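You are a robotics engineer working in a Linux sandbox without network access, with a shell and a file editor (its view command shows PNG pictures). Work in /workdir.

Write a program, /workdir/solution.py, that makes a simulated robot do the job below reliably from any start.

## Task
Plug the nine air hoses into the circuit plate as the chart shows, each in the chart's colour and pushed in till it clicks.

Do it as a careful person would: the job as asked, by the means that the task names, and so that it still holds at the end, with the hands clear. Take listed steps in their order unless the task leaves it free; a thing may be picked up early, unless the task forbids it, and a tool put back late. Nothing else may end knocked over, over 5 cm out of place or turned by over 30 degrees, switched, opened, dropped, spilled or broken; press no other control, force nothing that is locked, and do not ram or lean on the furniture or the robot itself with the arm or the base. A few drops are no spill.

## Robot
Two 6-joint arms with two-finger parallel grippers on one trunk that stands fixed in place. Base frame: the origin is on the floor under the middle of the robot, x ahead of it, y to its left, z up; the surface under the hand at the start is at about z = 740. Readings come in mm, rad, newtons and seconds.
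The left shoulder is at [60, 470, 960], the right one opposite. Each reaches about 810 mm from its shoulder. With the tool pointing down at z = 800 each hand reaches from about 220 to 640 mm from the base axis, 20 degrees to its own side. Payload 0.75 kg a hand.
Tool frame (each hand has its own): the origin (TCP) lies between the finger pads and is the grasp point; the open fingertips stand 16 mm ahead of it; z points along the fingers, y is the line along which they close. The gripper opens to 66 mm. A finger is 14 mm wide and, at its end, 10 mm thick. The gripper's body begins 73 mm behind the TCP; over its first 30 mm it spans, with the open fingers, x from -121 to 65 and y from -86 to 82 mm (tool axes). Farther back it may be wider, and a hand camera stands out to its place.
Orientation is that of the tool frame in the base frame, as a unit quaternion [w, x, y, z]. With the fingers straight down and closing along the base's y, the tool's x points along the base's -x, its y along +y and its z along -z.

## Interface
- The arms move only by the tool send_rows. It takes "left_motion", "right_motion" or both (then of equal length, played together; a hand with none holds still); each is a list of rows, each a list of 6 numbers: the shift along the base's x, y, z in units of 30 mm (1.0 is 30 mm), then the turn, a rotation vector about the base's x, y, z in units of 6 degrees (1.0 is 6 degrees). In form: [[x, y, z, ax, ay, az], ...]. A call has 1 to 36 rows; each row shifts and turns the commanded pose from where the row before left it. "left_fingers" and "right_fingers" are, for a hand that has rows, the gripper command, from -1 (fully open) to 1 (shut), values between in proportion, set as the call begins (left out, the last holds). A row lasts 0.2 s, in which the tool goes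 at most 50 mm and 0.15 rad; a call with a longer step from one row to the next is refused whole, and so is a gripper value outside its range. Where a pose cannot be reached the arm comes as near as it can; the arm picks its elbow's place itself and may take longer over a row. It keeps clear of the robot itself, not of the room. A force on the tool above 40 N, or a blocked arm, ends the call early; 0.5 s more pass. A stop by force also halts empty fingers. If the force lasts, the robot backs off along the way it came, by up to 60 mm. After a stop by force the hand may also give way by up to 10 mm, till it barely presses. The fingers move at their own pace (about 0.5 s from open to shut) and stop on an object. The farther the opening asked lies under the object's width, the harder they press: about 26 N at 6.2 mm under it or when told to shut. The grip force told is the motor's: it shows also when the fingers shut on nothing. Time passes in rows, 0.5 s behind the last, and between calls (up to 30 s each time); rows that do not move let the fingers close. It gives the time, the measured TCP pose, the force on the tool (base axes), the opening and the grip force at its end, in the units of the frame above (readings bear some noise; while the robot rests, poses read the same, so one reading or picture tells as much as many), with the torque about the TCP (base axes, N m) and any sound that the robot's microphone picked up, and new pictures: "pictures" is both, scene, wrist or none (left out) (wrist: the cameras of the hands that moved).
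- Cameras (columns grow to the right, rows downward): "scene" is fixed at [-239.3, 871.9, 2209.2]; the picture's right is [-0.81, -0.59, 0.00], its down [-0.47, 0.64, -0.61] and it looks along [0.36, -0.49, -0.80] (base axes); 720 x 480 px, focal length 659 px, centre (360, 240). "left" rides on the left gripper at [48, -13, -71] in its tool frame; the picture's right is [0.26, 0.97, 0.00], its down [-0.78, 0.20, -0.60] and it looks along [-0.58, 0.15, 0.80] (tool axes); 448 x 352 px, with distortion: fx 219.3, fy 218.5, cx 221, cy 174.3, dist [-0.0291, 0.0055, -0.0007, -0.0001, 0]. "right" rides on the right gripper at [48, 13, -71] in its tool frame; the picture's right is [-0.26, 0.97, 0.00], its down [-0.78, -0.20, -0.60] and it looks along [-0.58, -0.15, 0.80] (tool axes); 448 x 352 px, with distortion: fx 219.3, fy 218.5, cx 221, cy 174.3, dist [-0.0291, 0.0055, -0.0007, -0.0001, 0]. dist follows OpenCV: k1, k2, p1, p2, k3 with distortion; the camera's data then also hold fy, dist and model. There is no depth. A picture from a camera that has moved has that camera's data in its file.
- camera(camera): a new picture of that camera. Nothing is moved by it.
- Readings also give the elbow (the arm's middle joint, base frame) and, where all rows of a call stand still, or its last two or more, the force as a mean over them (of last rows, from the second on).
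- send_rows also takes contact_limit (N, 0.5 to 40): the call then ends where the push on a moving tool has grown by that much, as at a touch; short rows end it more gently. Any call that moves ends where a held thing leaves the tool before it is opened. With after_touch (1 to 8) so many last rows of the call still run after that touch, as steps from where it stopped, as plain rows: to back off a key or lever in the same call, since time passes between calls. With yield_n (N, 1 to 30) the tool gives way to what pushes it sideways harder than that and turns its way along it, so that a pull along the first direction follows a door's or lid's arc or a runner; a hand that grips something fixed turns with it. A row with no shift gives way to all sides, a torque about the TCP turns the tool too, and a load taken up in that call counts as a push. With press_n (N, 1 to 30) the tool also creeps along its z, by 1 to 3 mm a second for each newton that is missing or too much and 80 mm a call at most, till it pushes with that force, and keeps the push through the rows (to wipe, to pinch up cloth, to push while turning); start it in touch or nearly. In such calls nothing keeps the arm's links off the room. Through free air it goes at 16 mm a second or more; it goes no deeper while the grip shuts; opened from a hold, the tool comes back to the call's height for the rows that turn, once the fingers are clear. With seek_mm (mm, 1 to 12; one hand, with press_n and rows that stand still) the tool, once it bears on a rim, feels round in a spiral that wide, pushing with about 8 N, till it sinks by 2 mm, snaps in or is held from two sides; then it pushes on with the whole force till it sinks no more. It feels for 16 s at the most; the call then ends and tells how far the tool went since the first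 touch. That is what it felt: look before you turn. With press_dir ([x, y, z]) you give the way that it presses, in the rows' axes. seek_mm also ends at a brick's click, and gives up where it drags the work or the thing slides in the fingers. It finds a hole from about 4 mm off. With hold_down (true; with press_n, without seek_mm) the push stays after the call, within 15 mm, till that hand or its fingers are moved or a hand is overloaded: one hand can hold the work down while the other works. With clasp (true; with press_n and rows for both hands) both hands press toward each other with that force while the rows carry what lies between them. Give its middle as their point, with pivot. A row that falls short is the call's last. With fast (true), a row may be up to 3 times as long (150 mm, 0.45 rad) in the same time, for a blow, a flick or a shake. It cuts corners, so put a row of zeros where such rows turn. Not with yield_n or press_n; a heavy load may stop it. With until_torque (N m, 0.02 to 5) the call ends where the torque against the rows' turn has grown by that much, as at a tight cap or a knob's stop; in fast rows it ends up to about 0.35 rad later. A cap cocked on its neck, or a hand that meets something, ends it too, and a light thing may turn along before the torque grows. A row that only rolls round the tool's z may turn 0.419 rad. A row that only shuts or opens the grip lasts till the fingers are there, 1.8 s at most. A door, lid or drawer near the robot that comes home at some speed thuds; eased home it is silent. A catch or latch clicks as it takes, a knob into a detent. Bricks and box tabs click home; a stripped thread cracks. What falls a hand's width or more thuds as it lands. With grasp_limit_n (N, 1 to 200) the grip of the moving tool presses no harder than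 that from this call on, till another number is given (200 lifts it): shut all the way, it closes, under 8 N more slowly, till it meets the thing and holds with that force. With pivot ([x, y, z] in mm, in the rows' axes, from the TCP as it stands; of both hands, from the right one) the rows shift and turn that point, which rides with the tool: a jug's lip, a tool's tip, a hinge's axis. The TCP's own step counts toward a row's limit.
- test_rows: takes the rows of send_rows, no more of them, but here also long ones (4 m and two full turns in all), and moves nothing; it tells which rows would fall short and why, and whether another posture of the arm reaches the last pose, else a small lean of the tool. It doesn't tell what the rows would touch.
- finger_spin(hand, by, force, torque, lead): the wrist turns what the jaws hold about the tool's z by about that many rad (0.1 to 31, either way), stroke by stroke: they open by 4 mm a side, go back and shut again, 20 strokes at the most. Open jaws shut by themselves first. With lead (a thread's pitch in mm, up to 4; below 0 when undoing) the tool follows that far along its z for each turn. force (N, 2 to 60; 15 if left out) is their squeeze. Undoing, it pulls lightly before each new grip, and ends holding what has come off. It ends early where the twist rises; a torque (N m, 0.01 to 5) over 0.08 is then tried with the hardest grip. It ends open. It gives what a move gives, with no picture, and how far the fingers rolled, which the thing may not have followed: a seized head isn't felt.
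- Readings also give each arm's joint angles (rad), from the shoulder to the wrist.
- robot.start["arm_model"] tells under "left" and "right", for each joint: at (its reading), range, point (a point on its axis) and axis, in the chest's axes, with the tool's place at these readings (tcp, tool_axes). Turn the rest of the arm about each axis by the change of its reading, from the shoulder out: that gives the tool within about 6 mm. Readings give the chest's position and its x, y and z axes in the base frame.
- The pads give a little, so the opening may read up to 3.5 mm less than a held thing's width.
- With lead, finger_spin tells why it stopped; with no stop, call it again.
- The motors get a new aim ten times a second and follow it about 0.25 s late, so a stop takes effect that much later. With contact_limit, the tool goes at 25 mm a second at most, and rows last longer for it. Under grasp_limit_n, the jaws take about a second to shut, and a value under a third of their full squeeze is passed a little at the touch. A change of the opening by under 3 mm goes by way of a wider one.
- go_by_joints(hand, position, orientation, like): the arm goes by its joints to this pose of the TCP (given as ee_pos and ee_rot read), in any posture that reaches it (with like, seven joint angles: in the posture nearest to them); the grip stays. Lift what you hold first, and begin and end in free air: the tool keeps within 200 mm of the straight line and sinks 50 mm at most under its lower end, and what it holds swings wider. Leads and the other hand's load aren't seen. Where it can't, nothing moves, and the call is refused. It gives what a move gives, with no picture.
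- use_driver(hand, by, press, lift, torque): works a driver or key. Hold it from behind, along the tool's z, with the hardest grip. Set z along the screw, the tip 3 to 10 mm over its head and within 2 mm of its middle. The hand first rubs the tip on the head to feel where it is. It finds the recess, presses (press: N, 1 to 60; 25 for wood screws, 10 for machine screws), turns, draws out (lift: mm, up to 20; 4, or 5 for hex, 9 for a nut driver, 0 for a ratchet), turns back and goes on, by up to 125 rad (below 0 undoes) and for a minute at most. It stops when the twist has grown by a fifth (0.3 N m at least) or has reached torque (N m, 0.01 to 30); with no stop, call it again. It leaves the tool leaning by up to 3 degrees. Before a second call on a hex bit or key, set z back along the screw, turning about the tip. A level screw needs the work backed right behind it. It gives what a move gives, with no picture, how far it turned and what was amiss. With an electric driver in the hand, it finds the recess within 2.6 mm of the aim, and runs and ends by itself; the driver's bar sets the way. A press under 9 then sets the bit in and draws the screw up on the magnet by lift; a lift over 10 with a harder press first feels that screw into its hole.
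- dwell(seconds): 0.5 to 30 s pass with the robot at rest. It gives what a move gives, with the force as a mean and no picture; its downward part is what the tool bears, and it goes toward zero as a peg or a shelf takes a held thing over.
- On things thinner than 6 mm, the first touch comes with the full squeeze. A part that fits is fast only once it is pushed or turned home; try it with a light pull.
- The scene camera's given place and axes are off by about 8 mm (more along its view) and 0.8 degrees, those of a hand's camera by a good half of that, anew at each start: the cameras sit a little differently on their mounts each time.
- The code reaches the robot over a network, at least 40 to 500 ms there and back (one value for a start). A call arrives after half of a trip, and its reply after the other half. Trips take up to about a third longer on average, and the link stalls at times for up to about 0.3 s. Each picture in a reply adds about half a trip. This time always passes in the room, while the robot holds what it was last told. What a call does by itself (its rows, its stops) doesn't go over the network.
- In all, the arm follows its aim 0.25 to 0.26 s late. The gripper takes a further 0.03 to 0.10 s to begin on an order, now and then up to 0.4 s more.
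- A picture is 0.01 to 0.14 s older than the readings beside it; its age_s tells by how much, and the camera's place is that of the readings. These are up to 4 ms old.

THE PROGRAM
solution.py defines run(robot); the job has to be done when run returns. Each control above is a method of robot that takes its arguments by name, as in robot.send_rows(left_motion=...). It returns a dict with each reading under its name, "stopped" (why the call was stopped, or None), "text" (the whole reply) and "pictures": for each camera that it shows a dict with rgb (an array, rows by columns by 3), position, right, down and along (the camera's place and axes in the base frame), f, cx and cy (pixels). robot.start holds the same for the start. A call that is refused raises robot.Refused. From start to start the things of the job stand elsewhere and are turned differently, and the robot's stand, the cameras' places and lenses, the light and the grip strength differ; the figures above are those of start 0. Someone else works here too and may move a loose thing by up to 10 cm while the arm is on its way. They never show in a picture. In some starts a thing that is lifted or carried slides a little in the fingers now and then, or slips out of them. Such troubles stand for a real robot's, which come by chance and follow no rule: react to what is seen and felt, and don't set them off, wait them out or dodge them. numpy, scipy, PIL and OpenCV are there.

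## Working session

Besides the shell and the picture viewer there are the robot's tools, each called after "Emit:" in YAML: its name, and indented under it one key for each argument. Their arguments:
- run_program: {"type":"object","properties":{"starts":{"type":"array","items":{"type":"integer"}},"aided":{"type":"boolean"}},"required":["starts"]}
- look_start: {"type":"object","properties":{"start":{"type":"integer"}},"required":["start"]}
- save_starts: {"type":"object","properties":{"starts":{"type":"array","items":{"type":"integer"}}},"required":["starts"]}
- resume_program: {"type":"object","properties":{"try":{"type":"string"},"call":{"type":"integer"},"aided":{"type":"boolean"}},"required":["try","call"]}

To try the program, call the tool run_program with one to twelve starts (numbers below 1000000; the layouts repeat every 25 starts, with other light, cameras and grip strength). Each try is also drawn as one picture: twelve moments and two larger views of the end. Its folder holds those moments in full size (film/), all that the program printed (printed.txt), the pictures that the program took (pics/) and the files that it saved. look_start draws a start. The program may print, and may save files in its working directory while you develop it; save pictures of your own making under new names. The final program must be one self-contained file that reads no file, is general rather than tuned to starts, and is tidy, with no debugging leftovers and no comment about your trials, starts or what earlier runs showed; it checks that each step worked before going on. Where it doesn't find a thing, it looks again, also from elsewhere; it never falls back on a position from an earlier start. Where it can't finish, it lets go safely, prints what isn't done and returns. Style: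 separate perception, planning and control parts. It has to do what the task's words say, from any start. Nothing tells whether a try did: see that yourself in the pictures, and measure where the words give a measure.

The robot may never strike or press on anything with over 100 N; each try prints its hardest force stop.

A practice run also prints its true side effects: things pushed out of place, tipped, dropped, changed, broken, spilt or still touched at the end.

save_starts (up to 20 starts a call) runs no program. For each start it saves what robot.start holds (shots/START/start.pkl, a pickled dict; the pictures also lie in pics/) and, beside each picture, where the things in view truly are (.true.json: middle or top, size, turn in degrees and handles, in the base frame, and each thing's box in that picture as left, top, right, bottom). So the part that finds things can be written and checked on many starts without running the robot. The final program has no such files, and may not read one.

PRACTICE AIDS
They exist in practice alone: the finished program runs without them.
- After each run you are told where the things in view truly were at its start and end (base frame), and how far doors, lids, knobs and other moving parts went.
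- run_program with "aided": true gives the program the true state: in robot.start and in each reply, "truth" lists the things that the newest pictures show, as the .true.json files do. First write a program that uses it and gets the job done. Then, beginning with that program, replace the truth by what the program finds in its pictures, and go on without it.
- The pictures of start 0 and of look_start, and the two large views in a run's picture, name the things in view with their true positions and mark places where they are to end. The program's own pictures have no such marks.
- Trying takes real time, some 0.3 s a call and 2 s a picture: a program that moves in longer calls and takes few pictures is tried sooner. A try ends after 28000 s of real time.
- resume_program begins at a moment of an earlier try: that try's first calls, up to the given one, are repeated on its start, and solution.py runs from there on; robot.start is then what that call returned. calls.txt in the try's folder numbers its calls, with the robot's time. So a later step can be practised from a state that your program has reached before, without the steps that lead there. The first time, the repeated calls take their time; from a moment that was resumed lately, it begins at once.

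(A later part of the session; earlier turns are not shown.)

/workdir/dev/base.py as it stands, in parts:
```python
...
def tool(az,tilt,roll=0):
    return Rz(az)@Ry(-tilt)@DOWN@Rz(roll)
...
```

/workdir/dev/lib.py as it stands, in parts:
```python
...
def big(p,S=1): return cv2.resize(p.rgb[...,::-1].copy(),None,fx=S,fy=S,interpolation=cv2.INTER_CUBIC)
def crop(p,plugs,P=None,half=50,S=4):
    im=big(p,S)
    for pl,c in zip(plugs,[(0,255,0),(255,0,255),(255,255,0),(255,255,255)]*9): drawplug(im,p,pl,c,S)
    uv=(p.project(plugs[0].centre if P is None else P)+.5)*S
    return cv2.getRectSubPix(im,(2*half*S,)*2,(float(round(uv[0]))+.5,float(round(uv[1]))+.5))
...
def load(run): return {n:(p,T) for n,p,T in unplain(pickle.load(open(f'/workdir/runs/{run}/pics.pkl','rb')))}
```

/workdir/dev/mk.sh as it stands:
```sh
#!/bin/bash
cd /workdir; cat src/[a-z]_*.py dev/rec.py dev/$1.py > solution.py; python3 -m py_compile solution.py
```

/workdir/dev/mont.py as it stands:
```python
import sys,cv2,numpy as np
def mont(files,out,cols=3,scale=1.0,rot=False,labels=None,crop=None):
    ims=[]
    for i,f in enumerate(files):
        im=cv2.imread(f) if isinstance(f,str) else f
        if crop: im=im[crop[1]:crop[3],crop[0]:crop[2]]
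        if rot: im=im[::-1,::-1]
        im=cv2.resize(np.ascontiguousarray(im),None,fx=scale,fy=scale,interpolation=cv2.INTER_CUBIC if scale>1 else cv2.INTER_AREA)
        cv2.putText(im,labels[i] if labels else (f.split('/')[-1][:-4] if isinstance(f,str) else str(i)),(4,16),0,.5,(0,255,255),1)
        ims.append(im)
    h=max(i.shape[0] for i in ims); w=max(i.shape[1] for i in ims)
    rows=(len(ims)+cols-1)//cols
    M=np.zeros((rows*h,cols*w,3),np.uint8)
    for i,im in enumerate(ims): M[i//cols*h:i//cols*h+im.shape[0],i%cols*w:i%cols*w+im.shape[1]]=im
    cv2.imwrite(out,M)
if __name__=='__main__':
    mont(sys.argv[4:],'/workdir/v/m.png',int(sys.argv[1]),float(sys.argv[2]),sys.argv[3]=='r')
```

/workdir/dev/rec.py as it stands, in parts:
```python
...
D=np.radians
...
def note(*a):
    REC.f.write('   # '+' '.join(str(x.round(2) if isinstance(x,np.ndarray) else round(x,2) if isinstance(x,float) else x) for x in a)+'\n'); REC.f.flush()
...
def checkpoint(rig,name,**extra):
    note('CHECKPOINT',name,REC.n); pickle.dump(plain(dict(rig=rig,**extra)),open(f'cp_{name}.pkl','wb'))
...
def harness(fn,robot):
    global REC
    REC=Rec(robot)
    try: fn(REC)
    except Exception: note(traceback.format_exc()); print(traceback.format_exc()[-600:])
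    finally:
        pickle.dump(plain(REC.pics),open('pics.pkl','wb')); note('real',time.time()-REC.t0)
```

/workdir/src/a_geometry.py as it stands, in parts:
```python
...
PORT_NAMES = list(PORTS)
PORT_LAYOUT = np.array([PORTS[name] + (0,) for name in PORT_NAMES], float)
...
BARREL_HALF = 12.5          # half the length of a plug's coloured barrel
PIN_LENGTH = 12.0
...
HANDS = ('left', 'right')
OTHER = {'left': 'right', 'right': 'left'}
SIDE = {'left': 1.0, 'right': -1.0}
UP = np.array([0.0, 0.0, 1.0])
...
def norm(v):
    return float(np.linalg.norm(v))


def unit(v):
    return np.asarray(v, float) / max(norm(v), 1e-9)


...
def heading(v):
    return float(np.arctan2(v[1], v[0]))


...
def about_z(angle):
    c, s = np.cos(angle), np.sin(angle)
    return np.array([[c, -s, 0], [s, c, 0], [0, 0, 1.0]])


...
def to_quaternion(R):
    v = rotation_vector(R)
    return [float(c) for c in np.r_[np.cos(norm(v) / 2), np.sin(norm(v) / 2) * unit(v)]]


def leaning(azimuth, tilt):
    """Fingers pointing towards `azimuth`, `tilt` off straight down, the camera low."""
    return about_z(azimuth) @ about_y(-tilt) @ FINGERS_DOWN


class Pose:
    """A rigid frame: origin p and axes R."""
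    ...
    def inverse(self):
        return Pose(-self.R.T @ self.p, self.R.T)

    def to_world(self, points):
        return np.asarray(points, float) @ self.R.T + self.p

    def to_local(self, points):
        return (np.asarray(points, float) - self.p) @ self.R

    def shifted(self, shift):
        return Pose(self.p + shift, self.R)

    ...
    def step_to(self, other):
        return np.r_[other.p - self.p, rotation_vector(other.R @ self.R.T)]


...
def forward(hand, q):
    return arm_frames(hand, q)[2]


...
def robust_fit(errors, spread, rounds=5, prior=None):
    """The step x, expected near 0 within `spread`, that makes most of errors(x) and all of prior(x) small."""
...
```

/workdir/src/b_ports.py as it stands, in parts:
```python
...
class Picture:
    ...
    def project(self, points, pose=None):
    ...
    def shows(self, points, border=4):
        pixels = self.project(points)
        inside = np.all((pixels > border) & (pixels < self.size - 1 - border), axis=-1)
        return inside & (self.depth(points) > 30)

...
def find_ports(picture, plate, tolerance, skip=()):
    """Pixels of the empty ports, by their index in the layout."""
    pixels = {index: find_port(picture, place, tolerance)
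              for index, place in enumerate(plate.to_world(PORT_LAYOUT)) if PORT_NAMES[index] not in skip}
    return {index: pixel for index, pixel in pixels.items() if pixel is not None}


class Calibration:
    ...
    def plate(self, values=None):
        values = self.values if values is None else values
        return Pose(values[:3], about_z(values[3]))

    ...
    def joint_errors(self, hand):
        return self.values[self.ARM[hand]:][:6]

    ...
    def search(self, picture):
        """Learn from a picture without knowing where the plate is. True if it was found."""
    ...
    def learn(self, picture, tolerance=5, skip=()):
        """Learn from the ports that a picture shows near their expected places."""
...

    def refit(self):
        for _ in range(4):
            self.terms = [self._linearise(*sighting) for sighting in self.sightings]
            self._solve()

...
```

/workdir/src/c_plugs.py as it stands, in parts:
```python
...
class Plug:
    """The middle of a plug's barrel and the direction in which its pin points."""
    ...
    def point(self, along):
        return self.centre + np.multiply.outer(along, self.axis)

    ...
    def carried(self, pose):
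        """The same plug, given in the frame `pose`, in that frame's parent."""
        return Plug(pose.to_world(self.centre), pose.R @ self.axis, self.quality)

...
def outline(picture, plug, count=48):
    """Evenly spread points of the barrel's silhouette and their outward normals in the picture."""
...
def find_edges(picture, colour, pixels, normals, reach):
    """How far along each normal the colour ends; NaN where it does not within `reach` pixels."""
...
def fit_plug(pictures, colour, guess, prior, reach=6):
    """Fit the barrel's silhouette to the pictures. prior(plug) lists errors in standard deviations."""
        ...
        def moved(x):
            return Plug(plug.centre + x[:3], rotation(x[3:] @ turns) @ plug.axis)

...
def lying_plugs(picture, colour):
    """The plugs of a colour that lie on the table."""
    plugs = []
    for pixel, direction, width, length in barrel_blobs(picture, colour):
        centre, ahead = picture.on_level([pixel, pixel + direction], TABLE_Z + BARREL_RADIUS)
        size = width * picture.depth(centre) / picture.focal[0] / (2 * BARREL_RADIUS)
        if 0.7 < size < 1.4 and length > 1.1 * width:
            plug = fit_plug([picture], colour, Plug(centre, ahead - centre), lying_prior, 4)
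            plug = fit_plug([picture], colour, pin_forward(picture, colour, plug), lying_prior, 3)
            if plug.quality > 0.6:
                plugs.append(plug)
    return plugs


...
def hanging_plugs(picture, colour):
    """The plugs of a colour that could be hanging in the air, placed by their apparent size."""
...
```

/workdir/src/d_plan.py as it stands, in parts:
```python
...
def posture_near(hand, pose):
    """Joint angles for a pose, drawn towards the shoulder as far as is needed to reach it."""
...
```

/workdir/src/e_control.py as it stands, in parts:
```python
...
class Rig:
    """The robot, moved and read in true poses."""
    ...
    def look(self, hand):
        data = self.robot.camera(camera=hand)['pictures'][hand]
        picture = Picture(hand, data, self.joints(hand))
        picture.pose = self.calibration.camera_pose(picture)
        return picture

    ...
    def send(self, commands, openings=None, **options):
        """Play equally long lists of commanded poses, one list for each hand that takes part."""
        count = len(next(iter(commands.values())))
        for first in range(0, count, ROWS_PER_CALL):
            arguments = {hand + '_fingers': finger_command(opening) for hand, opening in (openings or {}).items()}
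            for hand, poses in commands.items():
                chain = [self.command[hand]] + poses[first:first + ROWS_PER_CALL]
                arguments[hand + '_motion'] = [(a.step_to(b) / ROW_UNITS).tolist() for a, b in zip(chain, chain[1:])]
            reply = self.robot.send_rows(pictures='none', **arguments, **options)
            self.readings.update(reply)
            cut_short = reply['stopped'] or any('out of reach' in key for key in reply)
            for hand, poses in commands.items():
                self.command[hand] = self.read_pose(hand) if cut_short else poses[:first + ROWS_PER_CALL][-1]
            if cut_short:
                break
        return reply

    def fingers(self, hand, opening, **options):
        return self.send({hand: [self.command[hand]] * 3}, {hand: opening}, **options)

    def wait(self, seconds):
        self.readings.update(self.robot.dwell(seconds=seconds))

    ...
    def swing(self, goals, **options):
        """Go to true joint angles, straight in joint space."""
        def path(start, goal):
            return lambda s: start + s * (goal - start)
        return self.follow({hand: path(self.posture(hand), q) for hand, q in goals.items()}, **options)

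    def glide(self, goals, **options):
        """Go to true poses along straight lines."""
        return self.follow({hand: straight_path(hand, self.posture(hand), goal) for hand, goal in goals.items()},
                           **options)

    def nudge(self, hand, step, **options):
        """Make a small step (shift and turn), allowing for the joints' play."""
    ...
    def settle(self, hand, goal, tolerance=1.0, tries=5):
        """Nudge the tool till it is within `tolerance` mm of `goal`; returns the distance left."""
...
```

View /workdir/v/m.png

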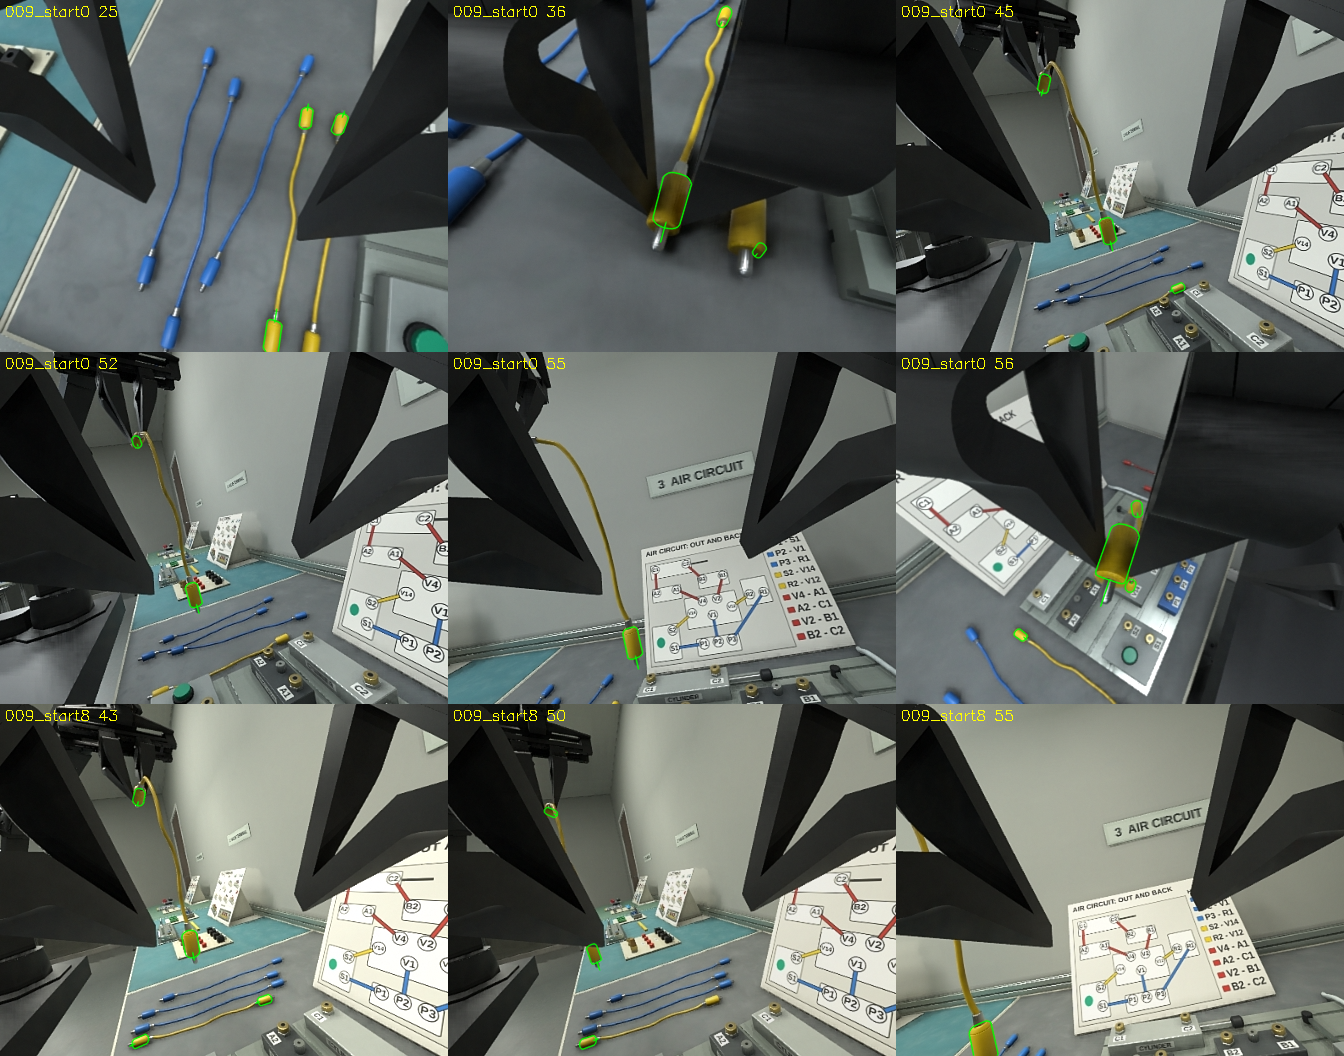

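```bash
cd /workdir; python3 - <<'E'
s=open('src/e_control.py').read()
s=s.replace('''    def fingers(self, hand''','''    def home(self, hand, q):
        """Go to joint angles by an absolute command, so that the commanded pose is known."""
        pose = forward(hand, q)
        self.readings.update(self.robot.go_by_joints(
            hand=hand, position=pose.p.tolist(), orientation=to_quaternion(pose.R), like=np.insert(q, 2, 0).tolist()))
        self.command[hand] = pose

    def fingers(self, hand''')
open('src/e_control.py','w').write(s)
s=open('src/b_ports.py').read()
s=s.replace('''    def refit(self):''','''    def port_as_seen(self, picture, name, skip=()):
        """A port's place in the frame of one picture, and whether the picture shows the port empty."""
        found = find_ports(picture, self.plate(), 3, skip)
        if not found:
            return self.port(name), False
        places, seen = self.plate().to_world(PORT_LAYOUT[list(found)]), np.array(list(found.values()))
        step = robust_fit(lambda x: (picture.project(places, picture.pose.moved(x)) - seen).ravel() / self.PIXEL_NOISE,
                          self.VIEW_NOISE * 1.5, 3)
        place = picture.pose.to_world(picture.pose.moved(step).to_local(self.port(name)))
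        return place, PORT_NAMES.index(name) in found

    def refit(self):''')
open('src/b_ports.py','w').write(s)
s=open('src/c_plugs.py').read()
s=s.replace("if plug.quality > 0.6:","if plug.quality > 0.6 and picture.shows(plug.point(np.array([-BARREL_HALF, BARREL_HALF]))).all():")
s+='''
def held_plug(picture, colour, tool, expected):
    """The plug between the fingers, in the tool's frame, fitted from where it is expected there."""
    def prior(plug):
        local = plug.carried(tool.inverse())
        return np.r_[local.centre[1] / 0.7, local.axis[1] / 0.02,
                     (local.centre - expected.centre)[[0, 2]] / 3, np.cross(local.axis, expected.axis)[1] / 0.1]

    return fit_plug([picture], colour, expected.carried(tool), prior).carried(tool.inverse())

'''
open('src/c_plugs.py','w').write(s)
s=open('src/d_plan.py').read()
s+='''
GRIP_TILT = np.radians(50)
GRIP_AXIS = np.array([np.sin(GRIP_TILT), 0, np.cos(GRIP_TILT)])
GRIP = Plug([0, 0, 5] + 4 * GRIP_AXIS, GRIP_AXIS)       # how a plug is to sit in the fingers, in the tool's frame


def pose_around(plug, grip, azimuth):
    """The tool's pose that has `plug` at `grip` in its frame, with the fingers pointing towards `azimuth`."""
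    def frame(axis, across):
        across = unit(across - (across @ axis) * axis)
        return np.column_stack([np.cross(across, axis), across, axis])

    R = frame(plug.axis, about_z(azimuth)[:, 1]) @ frame(grip.axis, np.array([0, 1.0, 0])).T
    return Pose(plug.centre - R @ grip.centre, R)


def plug_over(port, height):
    """An upright plug whose tip is `height` over a port's mouth."""
    return Plug(port + (height + PIN_LENGTH + BARREL_HALF) * UP, -UP)

'''
open('src/d_plan.py','w').write(s)
E
cat > dev/x2.py <<'E'
SURVEY=[((370,90,900),-20,0),((390,60,890),-55,10),((400,60,860),-80,45),((370,30,860),-15,45),((420,150,900),-95,10)]
E6=np.array([1,1,1,57,57,57])
def P(pl): return f'{pl.centre.round(1)} {pl.axis.round(3)*1} q{pl.quality:.2f} ang {np.degrees(np.arctan2(pl.axis[0],pl.axis[2])):.1f}'
def park(hand): return posture_near(hand,Pose([350,SIDE[hand]*330,1020],leaning(0,0)))
def survey(rig):
    for hand in HANDS: rig.home(hand,park(hand))
    for hand in HANDS:
        s=SIDE[hand]
        for k,(p,az,t) in enumerate(SURVEY):
            c=rig.calibration.plate().p if rig.calibration.sightings else np.array([400,-70,0])
            q=posture_near(hand,Pose([p[0]+c[0]-400,c[1]+s*p[1],p[2]],leaning(D(az)*s,D(t))))
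            rig.swing({hand:q},speed=200)
            note('err',rig.pose(hand).step_to(forward(hand,q))*E6)
            pic=rig.look(hand)
            if k<2: note('search',rig.calibration.search(pic))
            else: note('learn',len(rig.calibration.learn(pic,8)))
        rig.calibration.refit()
        rig.swing({hand:park(hand)},speed=200)
    note(rig.calibration.values[:4],np.degrees(rig.calibration.joint_errors('left')),np.degrees(rig.calibration.joint_errors('right')))
def pick(rig,hand,colour):
    s=SIDE[hand]
    rig.swing({hand:posture_near(hand,Pose([340,270 if s>0 else -400,900],leaning(0,D(-20))))},speed=200)
    plugs=lying_plugs(rig.look(hand),colour); note([p.centre.round() for p in plugs])
    plug=min(plugs,key=lambda p:p.centre[0]+abs(p.centre[1])*.3)
    R=leaning(heading(-plug.axis),0)
    rig.swing({hand:posture_near(hand,Pose(np.r_[plug.centre[:2],800]-R[:,0]*-15,R))},openings={hand:40})
    plug=min(lying_plugs(rig.look(hand),colour),key=lambda p:norm(p.centre-plug.centre)); note(P(plug))
    R=leaning(heading(-plug.axis),0); goal=Pose(np.r_[plug.centre[:2],740+17.5],R)
    rig.glide({hand:goal.shifted(UP*10)},openings={hand:34}); note('err',rig.pose(hand).step_to(goal.shifted(UP*10))*E6)
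    for z in (3,0):
        rig.nudge(hand,rig.pose(hand).step_to(goal.shifted(UP*z))); note('err',rig.pose(hand).step_to(goal.shifted(UP*z))*E6)
    rig.fingers(hand,0)
    rig.glide({hand:goal.shifted(UP*100+[50,0,0])},speed=100)
    rig.glide({hand:goal.shifted(UP*280+[80,0,0])},speed=100)
def take(rig,hand,colour,expect,az):
    plug=Plug(expect,-UP); pics=[]
    for k,back in enumerate((75,35,0)):
        goal=pose_around(plug,GRIP,az); goal=goal.shifted(-goal.R[:,2]*back*.5-about_z(az)[:,0]*back*.7)
        if k==0: rig.swing({hand:posture_near(hand,goal)},openings={hand:66}); rig.wait(3)
        else: rig.glide({hand:goal},speed=80)
        pic=rig.look(hand); pics.append(pic)
        found=hanging_plugs(pic,colour); plug=min(found,key=lambda p:norm(p.centre-plug.centre)); note('mono',P(plug))
        if k: plug=fit_plug(pics[-2:],colour,plug,hanging_prior); note('duo',P(plug))
    goal=pose_around(plug,GRIP,az); note('err',rig.pose(hand).step_to(goal)*E6); note('settle',rig.settle(hand,goal,1.2,3))
    exp=plug.carried(rig.pose(hand).inverse()); note('expected',P(exp))
    rig.fingers(hand,0); held=held_plug(rig.look(hand),colour,rig.pose(hand),exp); note('held',P(held))
    return held
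def go(robot):
    rig=Rig(robot); survey(rig); checkpoint(rig,'survey'); colour='yellow'
    pick(rig,'left',colour); checkpoint(rig,'picked')
    c=rig.calibration.plate().p; AZ={'left':D(-70),'right':D(70)}; F={h:about_z(AZ[h])[:,0] for h in HANDS}
    S=np.array([c[0],20,970.])
    rig.swing({'left':posture_near('left',Pose(S-F['left']*80+UP*195,leaning(AZ['left'],D(20))))},speed=120)
    grips={}
    grips['right']=take(rig,'right',colour,rig.pose('left').p+F['left']*85-UP*195,AZ['right'])
    S=np.array([c[0]-10,0,1110.])
    rig.glide({h:Pose(S-F[h]*80,leaning(AZ[h],D(35))) for h in HANDS},speed=100)
    rig.look('right'); rig.fingers('left',66)
    S=np.array([c[0],-20,970.])
    rig.swing({'right':posture_near('right',Pose(S-F['right']*80+UP*170,leaning(AZ['right'],D(15)))),'left':posture_near('left',Pose(S-F['left']*110+UP*50,leaning(AZ['left'],D(50))))},speed=100)
    grips['left']=take(rig,'left',colour,rig.pose('right').p+F['right']*80-UP*170,AZ['left'])
    ports={'left':'S2','right':'V14'}; AZ={'left':D(-55),'right':D(65)}
    S=np.array([c[0],0,1000.])
    rig.glide({h:pose_around(Plug(S-F[h]*55,-UP),grips[h],AZ[h]) for h in HANDS},speed=100)
    for z in (70,12):
        rig.glide({h:pose_around(plug_over(rig.calibration.port(ports[h]),z+(h=='right')*10),grips[h],AZ[h]) for h in HANDS},speed=100)
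    checkpoint(rig,'hover',grips=grips)
    for h in HANDS:
        for z in (8,4):
            pic=rig.look(h); grips[h]=held_plug(pic,colour,rig.pose(h),grips[h]); note('held',P(grips[h]))
            port,ok=rig.calibration.port_as_seen(pic,ports[h]); note('port',ok,port-rig.calibration.port(ports[h]))
            note('settle',rig.settle(h,pose_around(plug_over(port,z),grips[h],AZ[h]),.8,4))
        rig.look(h); rig.look(OTHER[h]); checkpoint(rig,'aim'+h,grips=grips,port=port)
        for z in (1,-2,-5,-8,-11,-14):
            goal=pose_around(plug_over(port,z),grips[h],AZ[h]); o=rig.nudge(h,rig.pose(h).step_to(goal)); note(z,'tip',rig.pose(h).to_world(grips[h].tip)-port)
        rig.look(h)
        for k in range(4):
            o=rig.send({h:[rig.command[h].shifted(-UP*2)]*2}); note('tip',rig.pose(h).to_world(grips[h].tip)-port)
            if o['stopped'] or 'click' in o['text']: break
        note('held',P(held_plug(rig.look(h),colour,rig.pose(h),grips[h]))); rig.look(OTHER[h])
    for h in HANDS:
        rig.fingers(h,30); T=rig.pose(h); rig.glide({h:T.shifted(-T.R[:,2]*70)}); rig.look(h)
def run(robot): harness(go,robot)
E
sed -i 's/^    if pl.*//' dev/x2.py; dev/mk.sh x2
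```

```text
(no output)
```

Emit:
run_program:
  starts: [0,8]

```text
start 0: the program ran to its end; ended at 173 s after 118 calls; force stops 0; side effects: none; picture: runs/010_start0/film.png
truly, at the start (base frame, mm): air hose middle [443.0, 358.0, 743.0]; hose plug middle [298.0, 351.0, 747.0], turned -87.0 degrees; hose plug middle [588.0, 365.0, 747.0], turned -87.0 degrees; air hose middle [397.0, 312.0, 743.0]; hose plug middle [252.0, 307.0, 747.0], turned -88.0 degrees; hose plug middle [542.0, 316.0, 747.0], turned -88.0 degrees; air hose middle [457.0, 256.0, 743.0]; hose plug middle [315.0, 284.0, 747.0], turned -101.0 degrees; hose plug middle [600.0, 228.0, 747.0], turned -101.0 degrees; air hose middle [395.0, 214.0, 743.0]; hose plug middle [275.0, 211.0, 747.0], turned -89.0 degrees; hose plug middle [515.0, 217.0, 747.0], turned -89.0 degrees; air hose middle [395.0, 175.0, 743.0]; hose plug middle [274.0, 176.0, 747.0], turned -90.0 degrees; hose plug middle [515.0, 175.0, 747.0], turned -90.0 degrees; air hose middle [363.0, -332.0, 743.0]
truly, at the end (base frame, mm): air hose middle [443.0, 358.0, 743.0]; hose plug middle [298.0, 351.0, 747.0], turned -87.0 degrees; hose plug middle [588.0, 365.0, 747.0], turned -87.0 degrees; air hose middle [397.0, 312.0, 743.0]; hose plug middle [252.0, 307.0, 747.0], turned -88.0 degrees; hose plug middle [542.0, 316.0, 747.0], turned -88.0 degrees; air hose middle [457.0, 256.0, 743.0]; hose plug middle [315.0, 284.0, 747.0], turned -101.0 degrees; hose plug middle [600.0, 228.0, 747.0], turned -101.0 degrees; air hose middle [395.0, 214.0, 743.0]; hose plug middle [515.0, 217.0, 747.0], turned -89.0 degrees; air hose middle [342.0, 4.0, 855.0]; hose plug middle [339.0, 62.0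, 806.0], turned 163.0 degrees; hose plug middle [379.0, -4.0, 801.0], turned 175.0 degrees; air hose middle [363.0, -332.0, 743.0]; hose plug middle [243.0, -336.0, 747.0], turned -88.0 degrees

start 8: the program ran to its end; ended at 67 s after 28 calls; force stops 0; side effects: none; picture: runs/010_start8/film.png
truly, at the start (base frame, mm): air hose middle [547.0, 321.0, 743.0]; hose plug middle [402.0, 328.0, 747.0], turned -93.0 degrees; hose plug middle [692.0, 313.0, 747.0], turned -93.0 degrees; air hose middle [501.0, 274.0, 743.0]; hose plug middle [356.0, 290.0, 747.0], turned -96.0 degrees; hose plug middle [645.0, 258.0, 747.0], turned -96.0 degrees; air hose middle [490.0, 232.0, 743.0]; hose plug middle [346.0, 246.0, 747.0], turned -96.0 degrees; hose plug middle [635.0, 218.0, 747.0], turned -96.0 degrees; air hose middle [464.0, 198.0, 743.0]; hose plug middle [344.0, 212.0, 747.0], turned -97.0 degrees; hose plug middle [583.0, 184.0, 747.0], turned -97.0 degrees; air hose middle [460.0, 145.0, 743.0]; hose plug middle [340.0, 153.0, 747.0], turned -94.0 degrees; hose plug middle [580.0, 137.0, 747.0], turned -94.0 degrees; air hose middle [452.0, -356.0, 743.0]
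truly, at the end (base frame, mm): air hose middle [547.0, 321.0, 743.0]; hose plug middle [402.0, 328.0, 747.0], turned -93.0 degrees; hose plug middle [692.0, 313.0, 747.0], turned -93.0 degrees; air hose middle [501.0, 274.0, 743.0]; hose plug middle [356.0, 290.0, 747.0], turned -96.0 degrees; hose plug middle [645.0, 258.0, 747.0], turned -96.0 degrees; air hose middle [490.0, 232.0, 743.0]; hose plug middle [346.0, 246.0, 747.0], turned -96.0 degrees; hose plug middle [635.0, 218.0, 747.0], turned -96.0 degrees; air hose middle [464.0, 198.0, 743.0]; hose plug middle [344.0, 212.0, 747.0], turned -97.0 degrees; hose plug middle [583.0, 184.0, 747.0], turned -97.0 degrees; air hose middle [460.0, 145.0, 743.0]; hose plug middle [340.0, 153.0, 747.0], turned -94.0 degrees; hose plug middle [580.0, 137.0, 747.0], turned -94.0 degrees; air hose middle [452.0, -356.0, 743.0]
 997, in pick
    rig.glide({hand:goal.shifted(UP*10)},openings={hand:34}); note('err',rig.pose(hand).step_to(goal.shifted(UP*10))*E6)
    ~~~~~~~~~^^^^^^^^^^^^^^^^^^^^^^^^^^^^^^^^^^^^^^^^^^^^^^^
  File "solution.py", line 882, in glide
    return self.follow({hand: straight_path(hand, self.posture(hand), goal) for hand, goal in goals.items()},
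                              ~~~~~~~~~~~~~^^^^^^^^^^^^^^^^^^^^^^^^^^^^^^^^
  File "solution.py", line 701, in straight_path
    raise Trouble(f'the {hand} arm cannot follow a straight way')
<run_path>.Trouble: the left arm cannot follow a straight way
```

```bash
cd /workdir; cat runs/010_start0/log.txt | cut -c1-170 | sed 's/send_rows //'
```

```text
1 go_by_joints t=1.6 left n=0 p=[350.5, 329.3, 1013.9] F=[5.9, -2.6, 1.9] w=66.0 {'hand': 'left', 'position': [350.0, 330.0, 1020.0000000000002], 'orientation': [6.123233
2 go_by_joints t=2.8 right n=0 p=[350.7, -329.1, 1013.8] F=[7.0, 4.3, 1.6] w=66.2 {'hand': 'right', 'position': [350.0, -330.0, 1020.0000000000002], 'orientation': [6.123
3 t=5.6 left n=11 p=[368.1, 20.9, 899.7] F=[-6.0, 9.6, -0.4] w=66.0   
   # err [ 1.9  -0.9   0.3  -0.13 -0.09 -0.08]
4 camera {'camera': 'left'}
   # search True
5 t=9.8 left n=8 p=[347.8, -4.9, 888.3] F=[5.6, -8.8, -1.0] w=66.0   
   # err [ 1.36 -0.64  2.74 -0.37 -0.   -0.  ]
6 camera {'camera': 'left'}
   # search True
7 t=15.7 left n=12 p=[361.0, -8.6, 858.7] F=[5.7, -5.7, -3.6] w=66.0   
   # err [ 0.85 -0.47  2.81 -0.45 -0.21 -0.03]
8 camera {'camera': 'left'}
   # learn 9
9 t=20.3 left n=18 p=[336.3, -36.8, 858.7] F=[-1.7, 8.0, 1.4] w=66.0   
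   # err [ 0.4   0.39  1.73  0.15 -0.47 -0.25]
10 camera {'camera': 'left'}
   # learn 10
11 t=24.9 left n=18 p=[383.6, 82.0, 900.4] F=[1.0, -0.4, -4.1] w=66.0   
   # err [-0.88  0.61 -0.19 -0.18 -0.05 -0.2 ]
12 camera {'camera': 'left'}
   # learn 15
13 t=30.0 left n=18 p=[346.2, 332.3, 1019.6] F=[5.7, -1.5, 1.2] w=66.0   
14 t=32.2 right n=8 p=[334.4, -161.0, 900.5] F=[-3.6, -4.8, -0.2] w=66.2   
   # err [ 1.3   1.1  -0.5   0.02 -0.11 -0.04]
15 camera {'camera': 'right'}
   # search True
16 t=37.5 right n=9 p=[350.4, -129.2, 887.6] F=[0.6, 0.9, 3.4] w=66.2   
   # err [ 0.51 -0.14  1.38  0.13 -0.09  0.34]
17 camera {'camera': 'right'}
   # search True
18 t=43.8 right n=12 p=[361.5, -134.4, 858.2] F=[5.5, 3.9, -3.7] w=66.2   
   # err [ 0.12  1.88  1.05  0.29  0.1  -0.08]
19 camera {'camera': 'right'}
   # learn 9
20 t=49.3 right n=22 p=[328.5, -100.6, 857.4] F=[-2.2, -5.6, 1.2] w=66.2   
   # err [ 0.72 -0.79  1.16  0.01 -0.22  0.12]
21 camera {'camera': 'right'}
   # learn 8
22 t=54.0 right n=19 p=[380.9, -220.3, 899.0] F=[0.1, 0.8, -4.9] w=66.2   
   # err [ 0.65  0.65  1.6   0.15 -0.09  0.03]
23 camera {'camera': 'right'}
   # learn 13
24 t=59.5 right n=18 p=[349.7, -327.8, 1021.9] F=[1.1, 0.2, -3.3] w=66.2   
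   # [363.02 -72.27 792.59  -0.01] [ 0.31  0.37 -0.53 -0.04 -0.58  2.74] [-0.33  0.17 -0.16 -0.28  0.38  1.69]
   # CHECKPOINT survey 24
25 t=61.3 left n=6 p=[337.2, 273.8, 901.6] F=[-4.7, 2.5, 1.4] w=66.0   
26 camera {'camera': 'left'}
   # [array([277., 174., 746.]), array([277., 210., 746.]), array([519., 171., 745.]), array([520., 213., 745.])]
27 t=64.1 left n=8 p=[259.3, 180.0, 799.6] F=[1.2, -0.3, 2.4] w=40.1 {'left_fingers': -0.21212121212121215}  
28 camera {'camera': 'left'}
   # [277.9 173.9 747.2] [-1.    0.02 -0.04] q0.92 ang -92.3
29 t=66.2 left n=4 p=[276.4, 179.9, 768.1] F=[-2.1, 3.7, 2.4] w=34.0 {'left_fingers': -0.030303030303030276}  
   # err [ 0.07 -1.03  0.08 -0.13 -0.2  -0.05]
30 t=67.2 left n=2 p=[276.6, 179.5, 760.3] F=[-2.0, 2.4, 2.9] w=34.0   
   # err [-0.12 -0.63  0.92 -0.13 -0.2   0.06]
31 t=68.2 left n=2 p=[275.6, 179.8, 757.9] F=[1.3, -1.4, 2.4] w=34.0   
   # err [ 0.86 -0.94  0.32  0.1   0.03  0.17]
32 t=69.6 left n=3 p=[275.4, 179.9, 757.6] F=[-0.6, 1.6, 4.9] w=12.4 {'left_fingers': 1.0}  
33 t=71.8 left n=8 p=[326.3, 179.1, 857.4] F=[0.3, 0.3, -5.1] w=12.4   
34 t=74.8 left n=12 p=[355.7, 178.9, 1038.3] F=[-4.5, 3.3, -1.7] w=12.4   
   # CHECKPOINT picked 34
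35 t=78.3 left n=14 p=[335.4, 99.8, 1160.1] F=[-2.4, 3.3, -3.8] w=12.5   
36 t=82.1 right n=16 p=[333.1, -63.4, 997.1] F=[0.6, 0.2, 2.8] w=66.2 {'right_fingers': -1.0}  
37 dwell t=85.6  {'seconds': 3}  
38 camera {'camera': 'right'}
   # mono [364.6  21.  966.4] [ 0.1   0.19 -0.98] q1.00 ang 174.1
39 t=88.2 right n=8 p=[345.1, -21.6, 977.0] F=[-1.7, -3.6, 1.9] w=66.2   
40 camera {'camera': 'right'}
   # mono [365.2  22.1 966.3] [-0.01  0.04 -1.  ] q0.79 ang -179.4
   # duo [364.8  21.3 966.5] [ 0.08  0.19 -0.98] q0.86 ang 175.2
41 t=90.3 right n=5 p=[361.9, 16.1, 971.6] F=[-3.9, -5.6, 0.6] w=66.2   
42 camera {'camera': 'right'}
   # mono [365.1  22.1 966.6] [ 0.03  0.07 -1.  ] q0.83 ang 178.6
   # duo [365.1  21.9 966.5] [ 0.01  0.05 -1.  ] q0.79 ang 179.5
   # err [-0.24  2.42  2.15 -7.72  4.23  0.21]
43 t=92.2 right n=4 p=[363.0, 18.6, 974.1] F=[0.6, 0.7, -2.7] w=66.2   
44 t=93.7 right n=4 p=[361.6, 18.2, 970.7] F=[-4.9, -5.6, 0.7] w=66.2   
45 t=95.1 right n=4 p=[361.3, 17.6, 971.6] F=[0.5, 0.7, -4.3] w=66.2   
   # settle 2.9
   # expected [0.8 0.1 6.9] [0.82 0.01 0.57] q0.79 ang 55.1
46 t=96.7 right n=3 p=[361.0, 17.7, 972.3] F=[0.2, 0.7, 0.3] w=12.5 {'right_fingers': 1.0}  
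47 camera {'camera': 'right'}
   # held [1.5 0.  5.7] [0.8  0.01 0.6 ] q0.62 ang 53.4
48 t=100.1 left n=12 p=[324.3, 80.8, 1109.0] F=[4.7, -6.5, 3.5] w=12.5 right n=12 p=[322.7, -76.0, 1111.3] F=[-0.2, -0.1, -3.9] w=12.5   
49 camera {'camera': 'right'}
50 t=101.8 left n=3 p=[324.2, 79.7, 1108.8] F=[5.3, -6.3, 3.0] w=65.6 {'left_fingers': -1.0}  
51 t=103.8 left n=7 p=[323.4, 86.7, 1019.2] F=[4.8, -5.9, -0.2] w=65.6 right n=7 p=[332.2, -93.0, 1138.6] F=[-5.4, -7.8, -6.2] w=12.5   
52 t=105.3 left n=4 p=[331.0, 62.8, 997.4] F=[-3.2, 4.2, 0.3] w=65.6 {'left_fingers': -1.0}  
53 dwell t=108.8  {'seconds': 3}  
54 camera {'camera': 'left'}
   # mono [344.6 -32.4 971. ] [-0.2  -0.14 -0.97] q0.98 ang -168.6
55 t=111.0 left n=6 p=[334.1, 12.4, 987.0] F=[-3.9, 5.1, -0.3] w=65.6   
56 camera {'camera': 'left'}
   # mono [343.8 -30.5 971.5] [-0.17 -0.22 -0.96] q0.96 ang -170.2
   # duo [344.1 -31.2 971.4] [-0.17 -0.21 -0.96] q0.97 ang -170.0
57 t=113.0 left n=5 p=[344.4, -23.7, 976.7] F=[-3.6, 5.1, 1.3] w=65.6   
58 camera {'camera': 'left'}
   # mono [343.4 -29.1 972.2] [-0.2  -0.18 -0.96] q0.88 ang -168.4
   # duo [343.6 -29.8 971.9] [-0.19 -0.19 -0.96] q0.90 ang -168.9
   # err [-1.56  1.86  1.63  1.18  0.93 -0.11]
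59 t=114.6 left n=3 p=[343.2, -22.2, 976.2] F=[4.3, -7.2, -2.8] w=65.6   
60 t=115.8 left n=3 p=[341.8, -22.1, 979.2] F=[0.0, -1.7, -4.6] w=65.6   
61 t=117.2 left n=4 p=[343.3, -21.4, 977.9] F=[-4.0, 4.8, 0.5] w=65.6   
   # settle 0.64
   # expected [ 2.8 -0.6  7.6] [ 0.77 -0.    0.65] q0.90 ang 49.9
62 t=118.8 left n=3 p=[343.5, -22.1, 978.5] F=[-2.1, 2.0, 1.7] w=12.2 {'left_fingers': 1.0}  
63 camera {'camera': 'left'}
   # held [3.2 0.3 6.2] [0.67 0.01 0.74] q0.75 ang 42.2
64 t=121.6 left n=10 p=[342.0, 57.4, 1005.7] F=[4.3, -6.5, -0.6] w=12.2 right n=10 p=[342.1, -54.8, 1006.4] F=[0.3, 0.1, 3.0] w=12.5   
65 t=124.1 left n=9 p=[339.3, 68.2, 891.5] F=[0.4, -1.5, 2.1] w=12.2 right n=9 p=[374.4, -11.6, 900.0] F=[-3.1, -5.5, 2.8] w=12.5   
66 t=128.5 left n=19 p=[340.5, 64.2, 834.8] F=[0.4, -1.4, 2.5] w=12.2 right n=19 p=[372.5, -10.4, 842.6] F=[0.9, 0.6, 2.3] w=12.5   
   # CHECKPOINT hover 66
67 camera {'camera': 'left'}
   # held [3.8 0.2 5.3] [0.65 0.01 0.76] q0.88 ang 40.6
   # port True [ 0.21 -0.14 -0.21]
68 t=129.9 left n=2 p=[337.5, 66.6, 827.4] F=[-3.4, 5.0, 1.5] w=12.2   
69 t=131.1 left n=3 p=[340.7, 67.3, 828.8] F=[1.4, -1.2, -5.0] w=12.5   
70 t=132.1 left n=2 p=[341.0, 66.8, 829.6] F=[3.4, -5.0, -3.6] w=12.5   
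71 t=133.1 left n=2 p=[340.9, 66.9, 829.6] F=[2.3, -3.2, -5.1] w=12.6   
   # settle 0.97
72 camera {'camera': 'left'}
   # held [3.6 0.2 5.7] [0.65 0.02 0.76] q0.83 ang 40.8
   # port True [-2.63 -1.18 -1.04]
73 t=135.0 left n=4 p=[339.3, 66.0, 825.4] F=[0.9, -1.5, 2.9] w=12.5   
74 t=136.2 left n=3 p=[338.3, 65.6, 825.2] F=[3.9, -5.5, -3.3] w=12.5   
75 t=137.1 left n=2 p=[338.1, 66.1, 824.9] F=[3.2, -5.0, -3.1] w=12.5   
76 t=138.1 left n=2 p=[338.2, 66.4, 824.9] F=[3.2, -5.6, -2.9] w=12.5   
   # settle 1.22
77 camera {'camera': 'left'}
78 camera {'camera': 'right'}
   # CHECKPOINT aimleft 78
79 t=139.6 left n=3 p=[337.1, 67.2, 820.3] F=[-0.7, 1.5, 2.1] w=12.0   
   # 1 tip [-0.52  1.82 -1.34]
80 t=140.6 left n=2 p=[338.5, 65.6, 820.1] F=[-4.0, 5.7, 3.4] w=12.3   
   # -2 tip [ 0.99  0.12 -1.52]
81 t=141.9 left n=3 p=[339.5, 66.2, 818.4] F=[-0.9, 3.6, 7.5] w=12.3   
   # -5 tip [ 1.76  0.52 -3.27]
82 t=142.9 left n=2 p=[338.3, 66.0, 817.0] F=[-2.3, 3.0, 8.0] w=12.3   
   # -8 tip [ 1.15  0.8  -4.66]
83 t=143.9 left n=2 p=[339.7, 65.9, 815.3] F=[-3.9, 7.6, 14.2] w=12.1   
   # -11 tip [ 1.83  0.12 -6.39]
84 t=144.9 left n=2 p=[339.7, 66.0, 812.1] F=[-6.7, 6.8, 15.6] w=12.1   {'heard': 'snap'}
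   # -14 tip [ 2.2   0.29 -9.6 ]
85 camera {'camera': 'left'}
86 t=146.0 left n=2 p=[339.9, 65.8, 811.9] F=[-6.6, 9.3, 18.3] w=12.1   
   # tip [ 2.46  0.   -9.76]
87 t=147.0 left n=2 p=[340.3, 65.2, 811.7] F=[-7.7, 10.3, 19.6] w=12.1   
   # tip [ 3.03 -0.73 -9.95]
88 t=148.0 left n=2 p=[340.4, 64.7, 811.5] F=[-9.7, 12.1, 21.9] w=12.1   
   # tip [  3.19  -1.29 -10.13]
89 t=149.0 left n=2 p=[340.7, 64.4, 811.1] F=[-9.3, 13.6, 24.1] w=12.1   
   # tip [  3.51  -1.59 -10.53]
90 camera {'camera': 'left'}
   # held [1.9 0.8 5.7] [0.7  0.01 0.72] q0.73 ang 44.2
91 camera {'camera': 'right'}
92 camera {'camera': 'right'}
   # held [3.2 0.5 3.1] [0.85 0.01 0.53] q0.52 ang 58.1
   # port True [ 0.05  0.12 -0.03]
93 t=150.9 right n=3 p=[377.1, -11.3, 829.7] F=[1.1, 1.2, 1.9] w=12.5   
94 t=152.1 right n=2 p=[375.7, -9.0, 828.5] F=[1.4, 0.9, 2.6] w=12.5   
95 t=153.2 right n=3 p=[375.2, -8.4, 829.7] F=[5.2, 5.1, -5.8] w=12.5   
   # settle 0.72
96 camera {'camera': 'right'}
   # held [3.3 0.2 2.8] [ 0.85 -0.01  0.52] q0.58 ang 58.6
   # port True [ 0.72  0.31 -0.03]
97 t=155.0 right n=4 p=[375.8, -8.9, 824.6] F=[0.6, 0.9, 2.8] w=12.5   
   # settle 0.76
98 camera {'camera': 'right'}
99 camera {'camera': 'left'}
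   # CHECKPOINT aimright 99
100 t=156.3 right n=2 p=[375.6, -8.3, 822.5] F=[1.3, 0.9, 2.9] w=12.5   
   # 1 tip [-0.02  0.02  1.45]
101 t=157.3 right n=2 p=[376.1, -7.9, 819.2] F=[-2.8, -4.9, 5.2] w=12.5   
   # -2 tip [ 0.39  0.56 -1.85]
102 t=158.4 right n=2 p=[376.8, -7.2, 819.1] F=[-3.8, -5.7, 6.6] w=12.5   
   # -5 tip [ 1.23  1.4  -1.94]
103 t=159.6 right n=3 p=[377.2, -6.5, 818.9] F=[-0.6, -1.2, 8.5] w=12.5   
   # -8 tip [ 1.9   2.12 -2.12]
104 t=160.8 right n=2 p=[377.7, -5.7, 818.6] F=[-2.3, -2.1, 11.4] w=12.5   
   # -11 tip [ 2.38  3.25 -2.39]
105 t=161.8 right n=2 p=[379.4, -6.5, 812.8] F=[3.3, 6.3, 5.3] w=12.5   
   # -14 tip [ 4.04  2.24 -8.22]
106 camera {'camera': 'right'}
107 t=162.9 right n=2 p=[379.6, -6.6, 811.3] F=[2.6, 1.8, 8.9] w=12.5   
   # tip [ 4.22  2.13 -9.71]
108 t=163.9 right n=2 p=[379.8, -6.4, 810.8] F=[2.9, 1.3, 10.3] w=12.5   
   # tip [  4.46   2.36 -10.22]
109 t=164.9 right n=2 p=[380.4, -6.2, 809.9] F=[0.0, -1.3, 13.1] w=12.5   
   # tip [  5.05   2.7  -11.1 ]
110 t=165.9 right n=2 p=[380.4, -6.0, 809.9] F=[-2.2, -2.8, 15.5] w=12.5   
   # tip [  5.09   2.93 -11.1 ]
111 camera {'camera': 'right'}
   # held [2.2 0.1 3.8] [ 0.89 -0.01  0.45] q0.52 ang 63.0
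112 camera {'camera': 'left'}
113 t=167.6 left n=3 p=[336.2, 67.0, 796.6] F=[-0.7, -1.6, 2.7] w=29.8 {'left_fingers': 0.09090909090909094}  
114 t=169.4 left n=6 p=[311.7, 105.7, 848.1] F=[3.4, -3.6, -4.0] w=29.8   
115 camera {'camera': 'left'}
116 t=170.9 right n=3 p=[375.9, -9.5, 795.0] F=[0.4, 0.1, 6.2] w=29.5 {'right_fingers': 0.09090909090909094}  
117 t=172.5 right n=5 p=[351.0, -62.5, 830.2] F=[3.6, 5.0, -4.9] w=29.5   
118 camera {'camera': 'right'}
   # real 298.03
```

```bash
cd /workdir; cat > dev/v2.py <<'E'
exec(open('/workdir/dev/lib.py').read())
run=sys.argv[1]; P=load(run); ns=[int(a) for a in sys.argv[2:]]
mont([big(P[n][0]) for n in ns],'v/m.png',3,1,True,[str(n) for n in ns])
E
python3 dev/v2.py 010_start0 42 47 63 72 77 78 90 91 98 111 115 118
```

```text
(no output)
```

View /workdir/v/m.png

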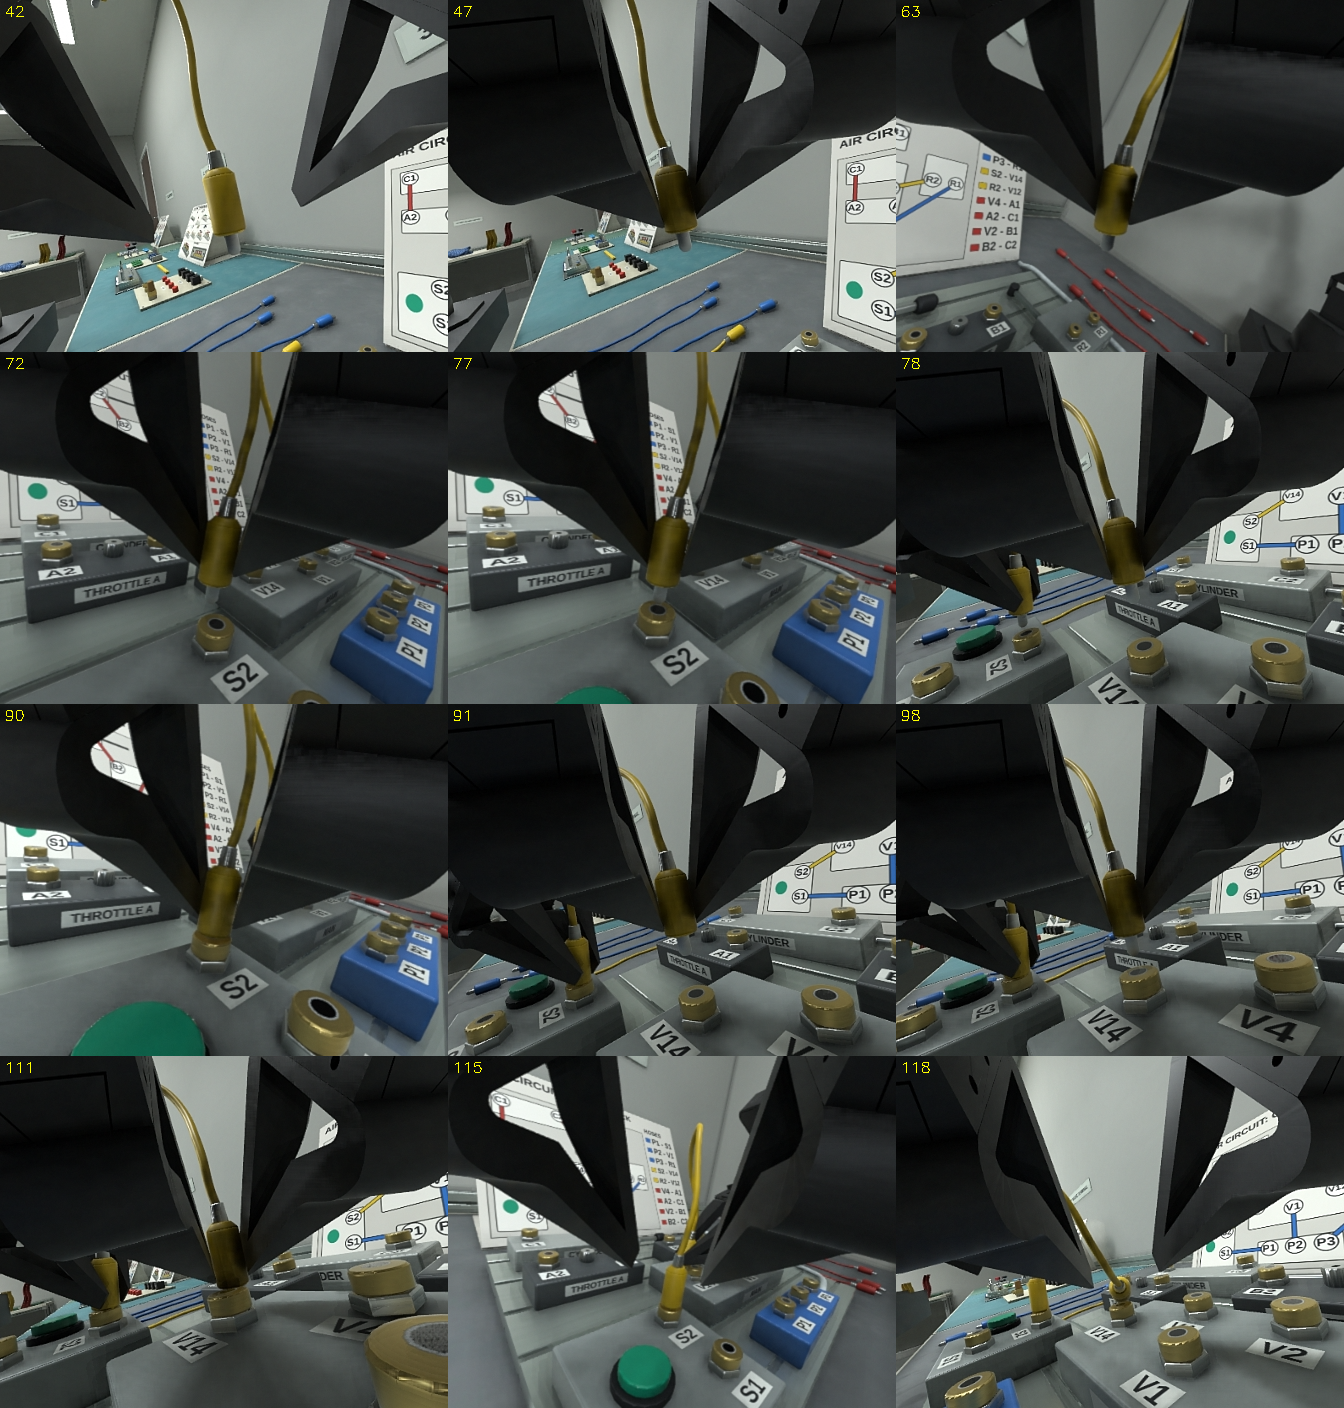

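```bash
cd /workdir; cat > dev/v3.py <<'E'
exec(open('/workdir/dev/lib.py').read())
P=load('010_start0'); ims=[]
def edges(im,p,pl,col,half,S):
    pts,nm=outline(p,pl); px=p.project(pts); off=find_edges(p,col,px,nm,3); c=np.round((p.project(pl.centre)+.5)*S)
    for u in (px+off[:,None]*nm)[np.isfinite(off)]: cv2.circle(im,tuple(np.round((u+.5)*S-c+half*S-1).astype(int)),2,(0,0,255),-1)
    return im
for n in (38,40,42,58):
    p,T=P[n]; pl=min(hanging_plugs(p,'yellow'),key=lambda a:norm(a.centre-p.pose.p)); ims.append(edges(crop(p,[pl],half=60,S=3),p,pl,'yellow',60,3))
for n,h in ((47,'right'),(98,'right'),(72,'left')):
    p,T=P[n]; pl=held_plug(p,'yellow',T[h],GRIP).carried(T[h]); im=crop(p,[pl],half=60,S=3); im=(255*(im/255.)**.6).astype(np.uint8); ims.append(edges(im,p,pl,'yellow',60,3))
p,T=P[78]; im=crop(p,[pl.carried(T['left']@P[72][1]['left'].inverse())],half=30,S=6); ims.append((255*(im/255.)**.6).astype(np.uint8))
mont(ims,'v/m.png',4,1,True)
E
python3 dev/v3.py
```

```text
(no output)
```

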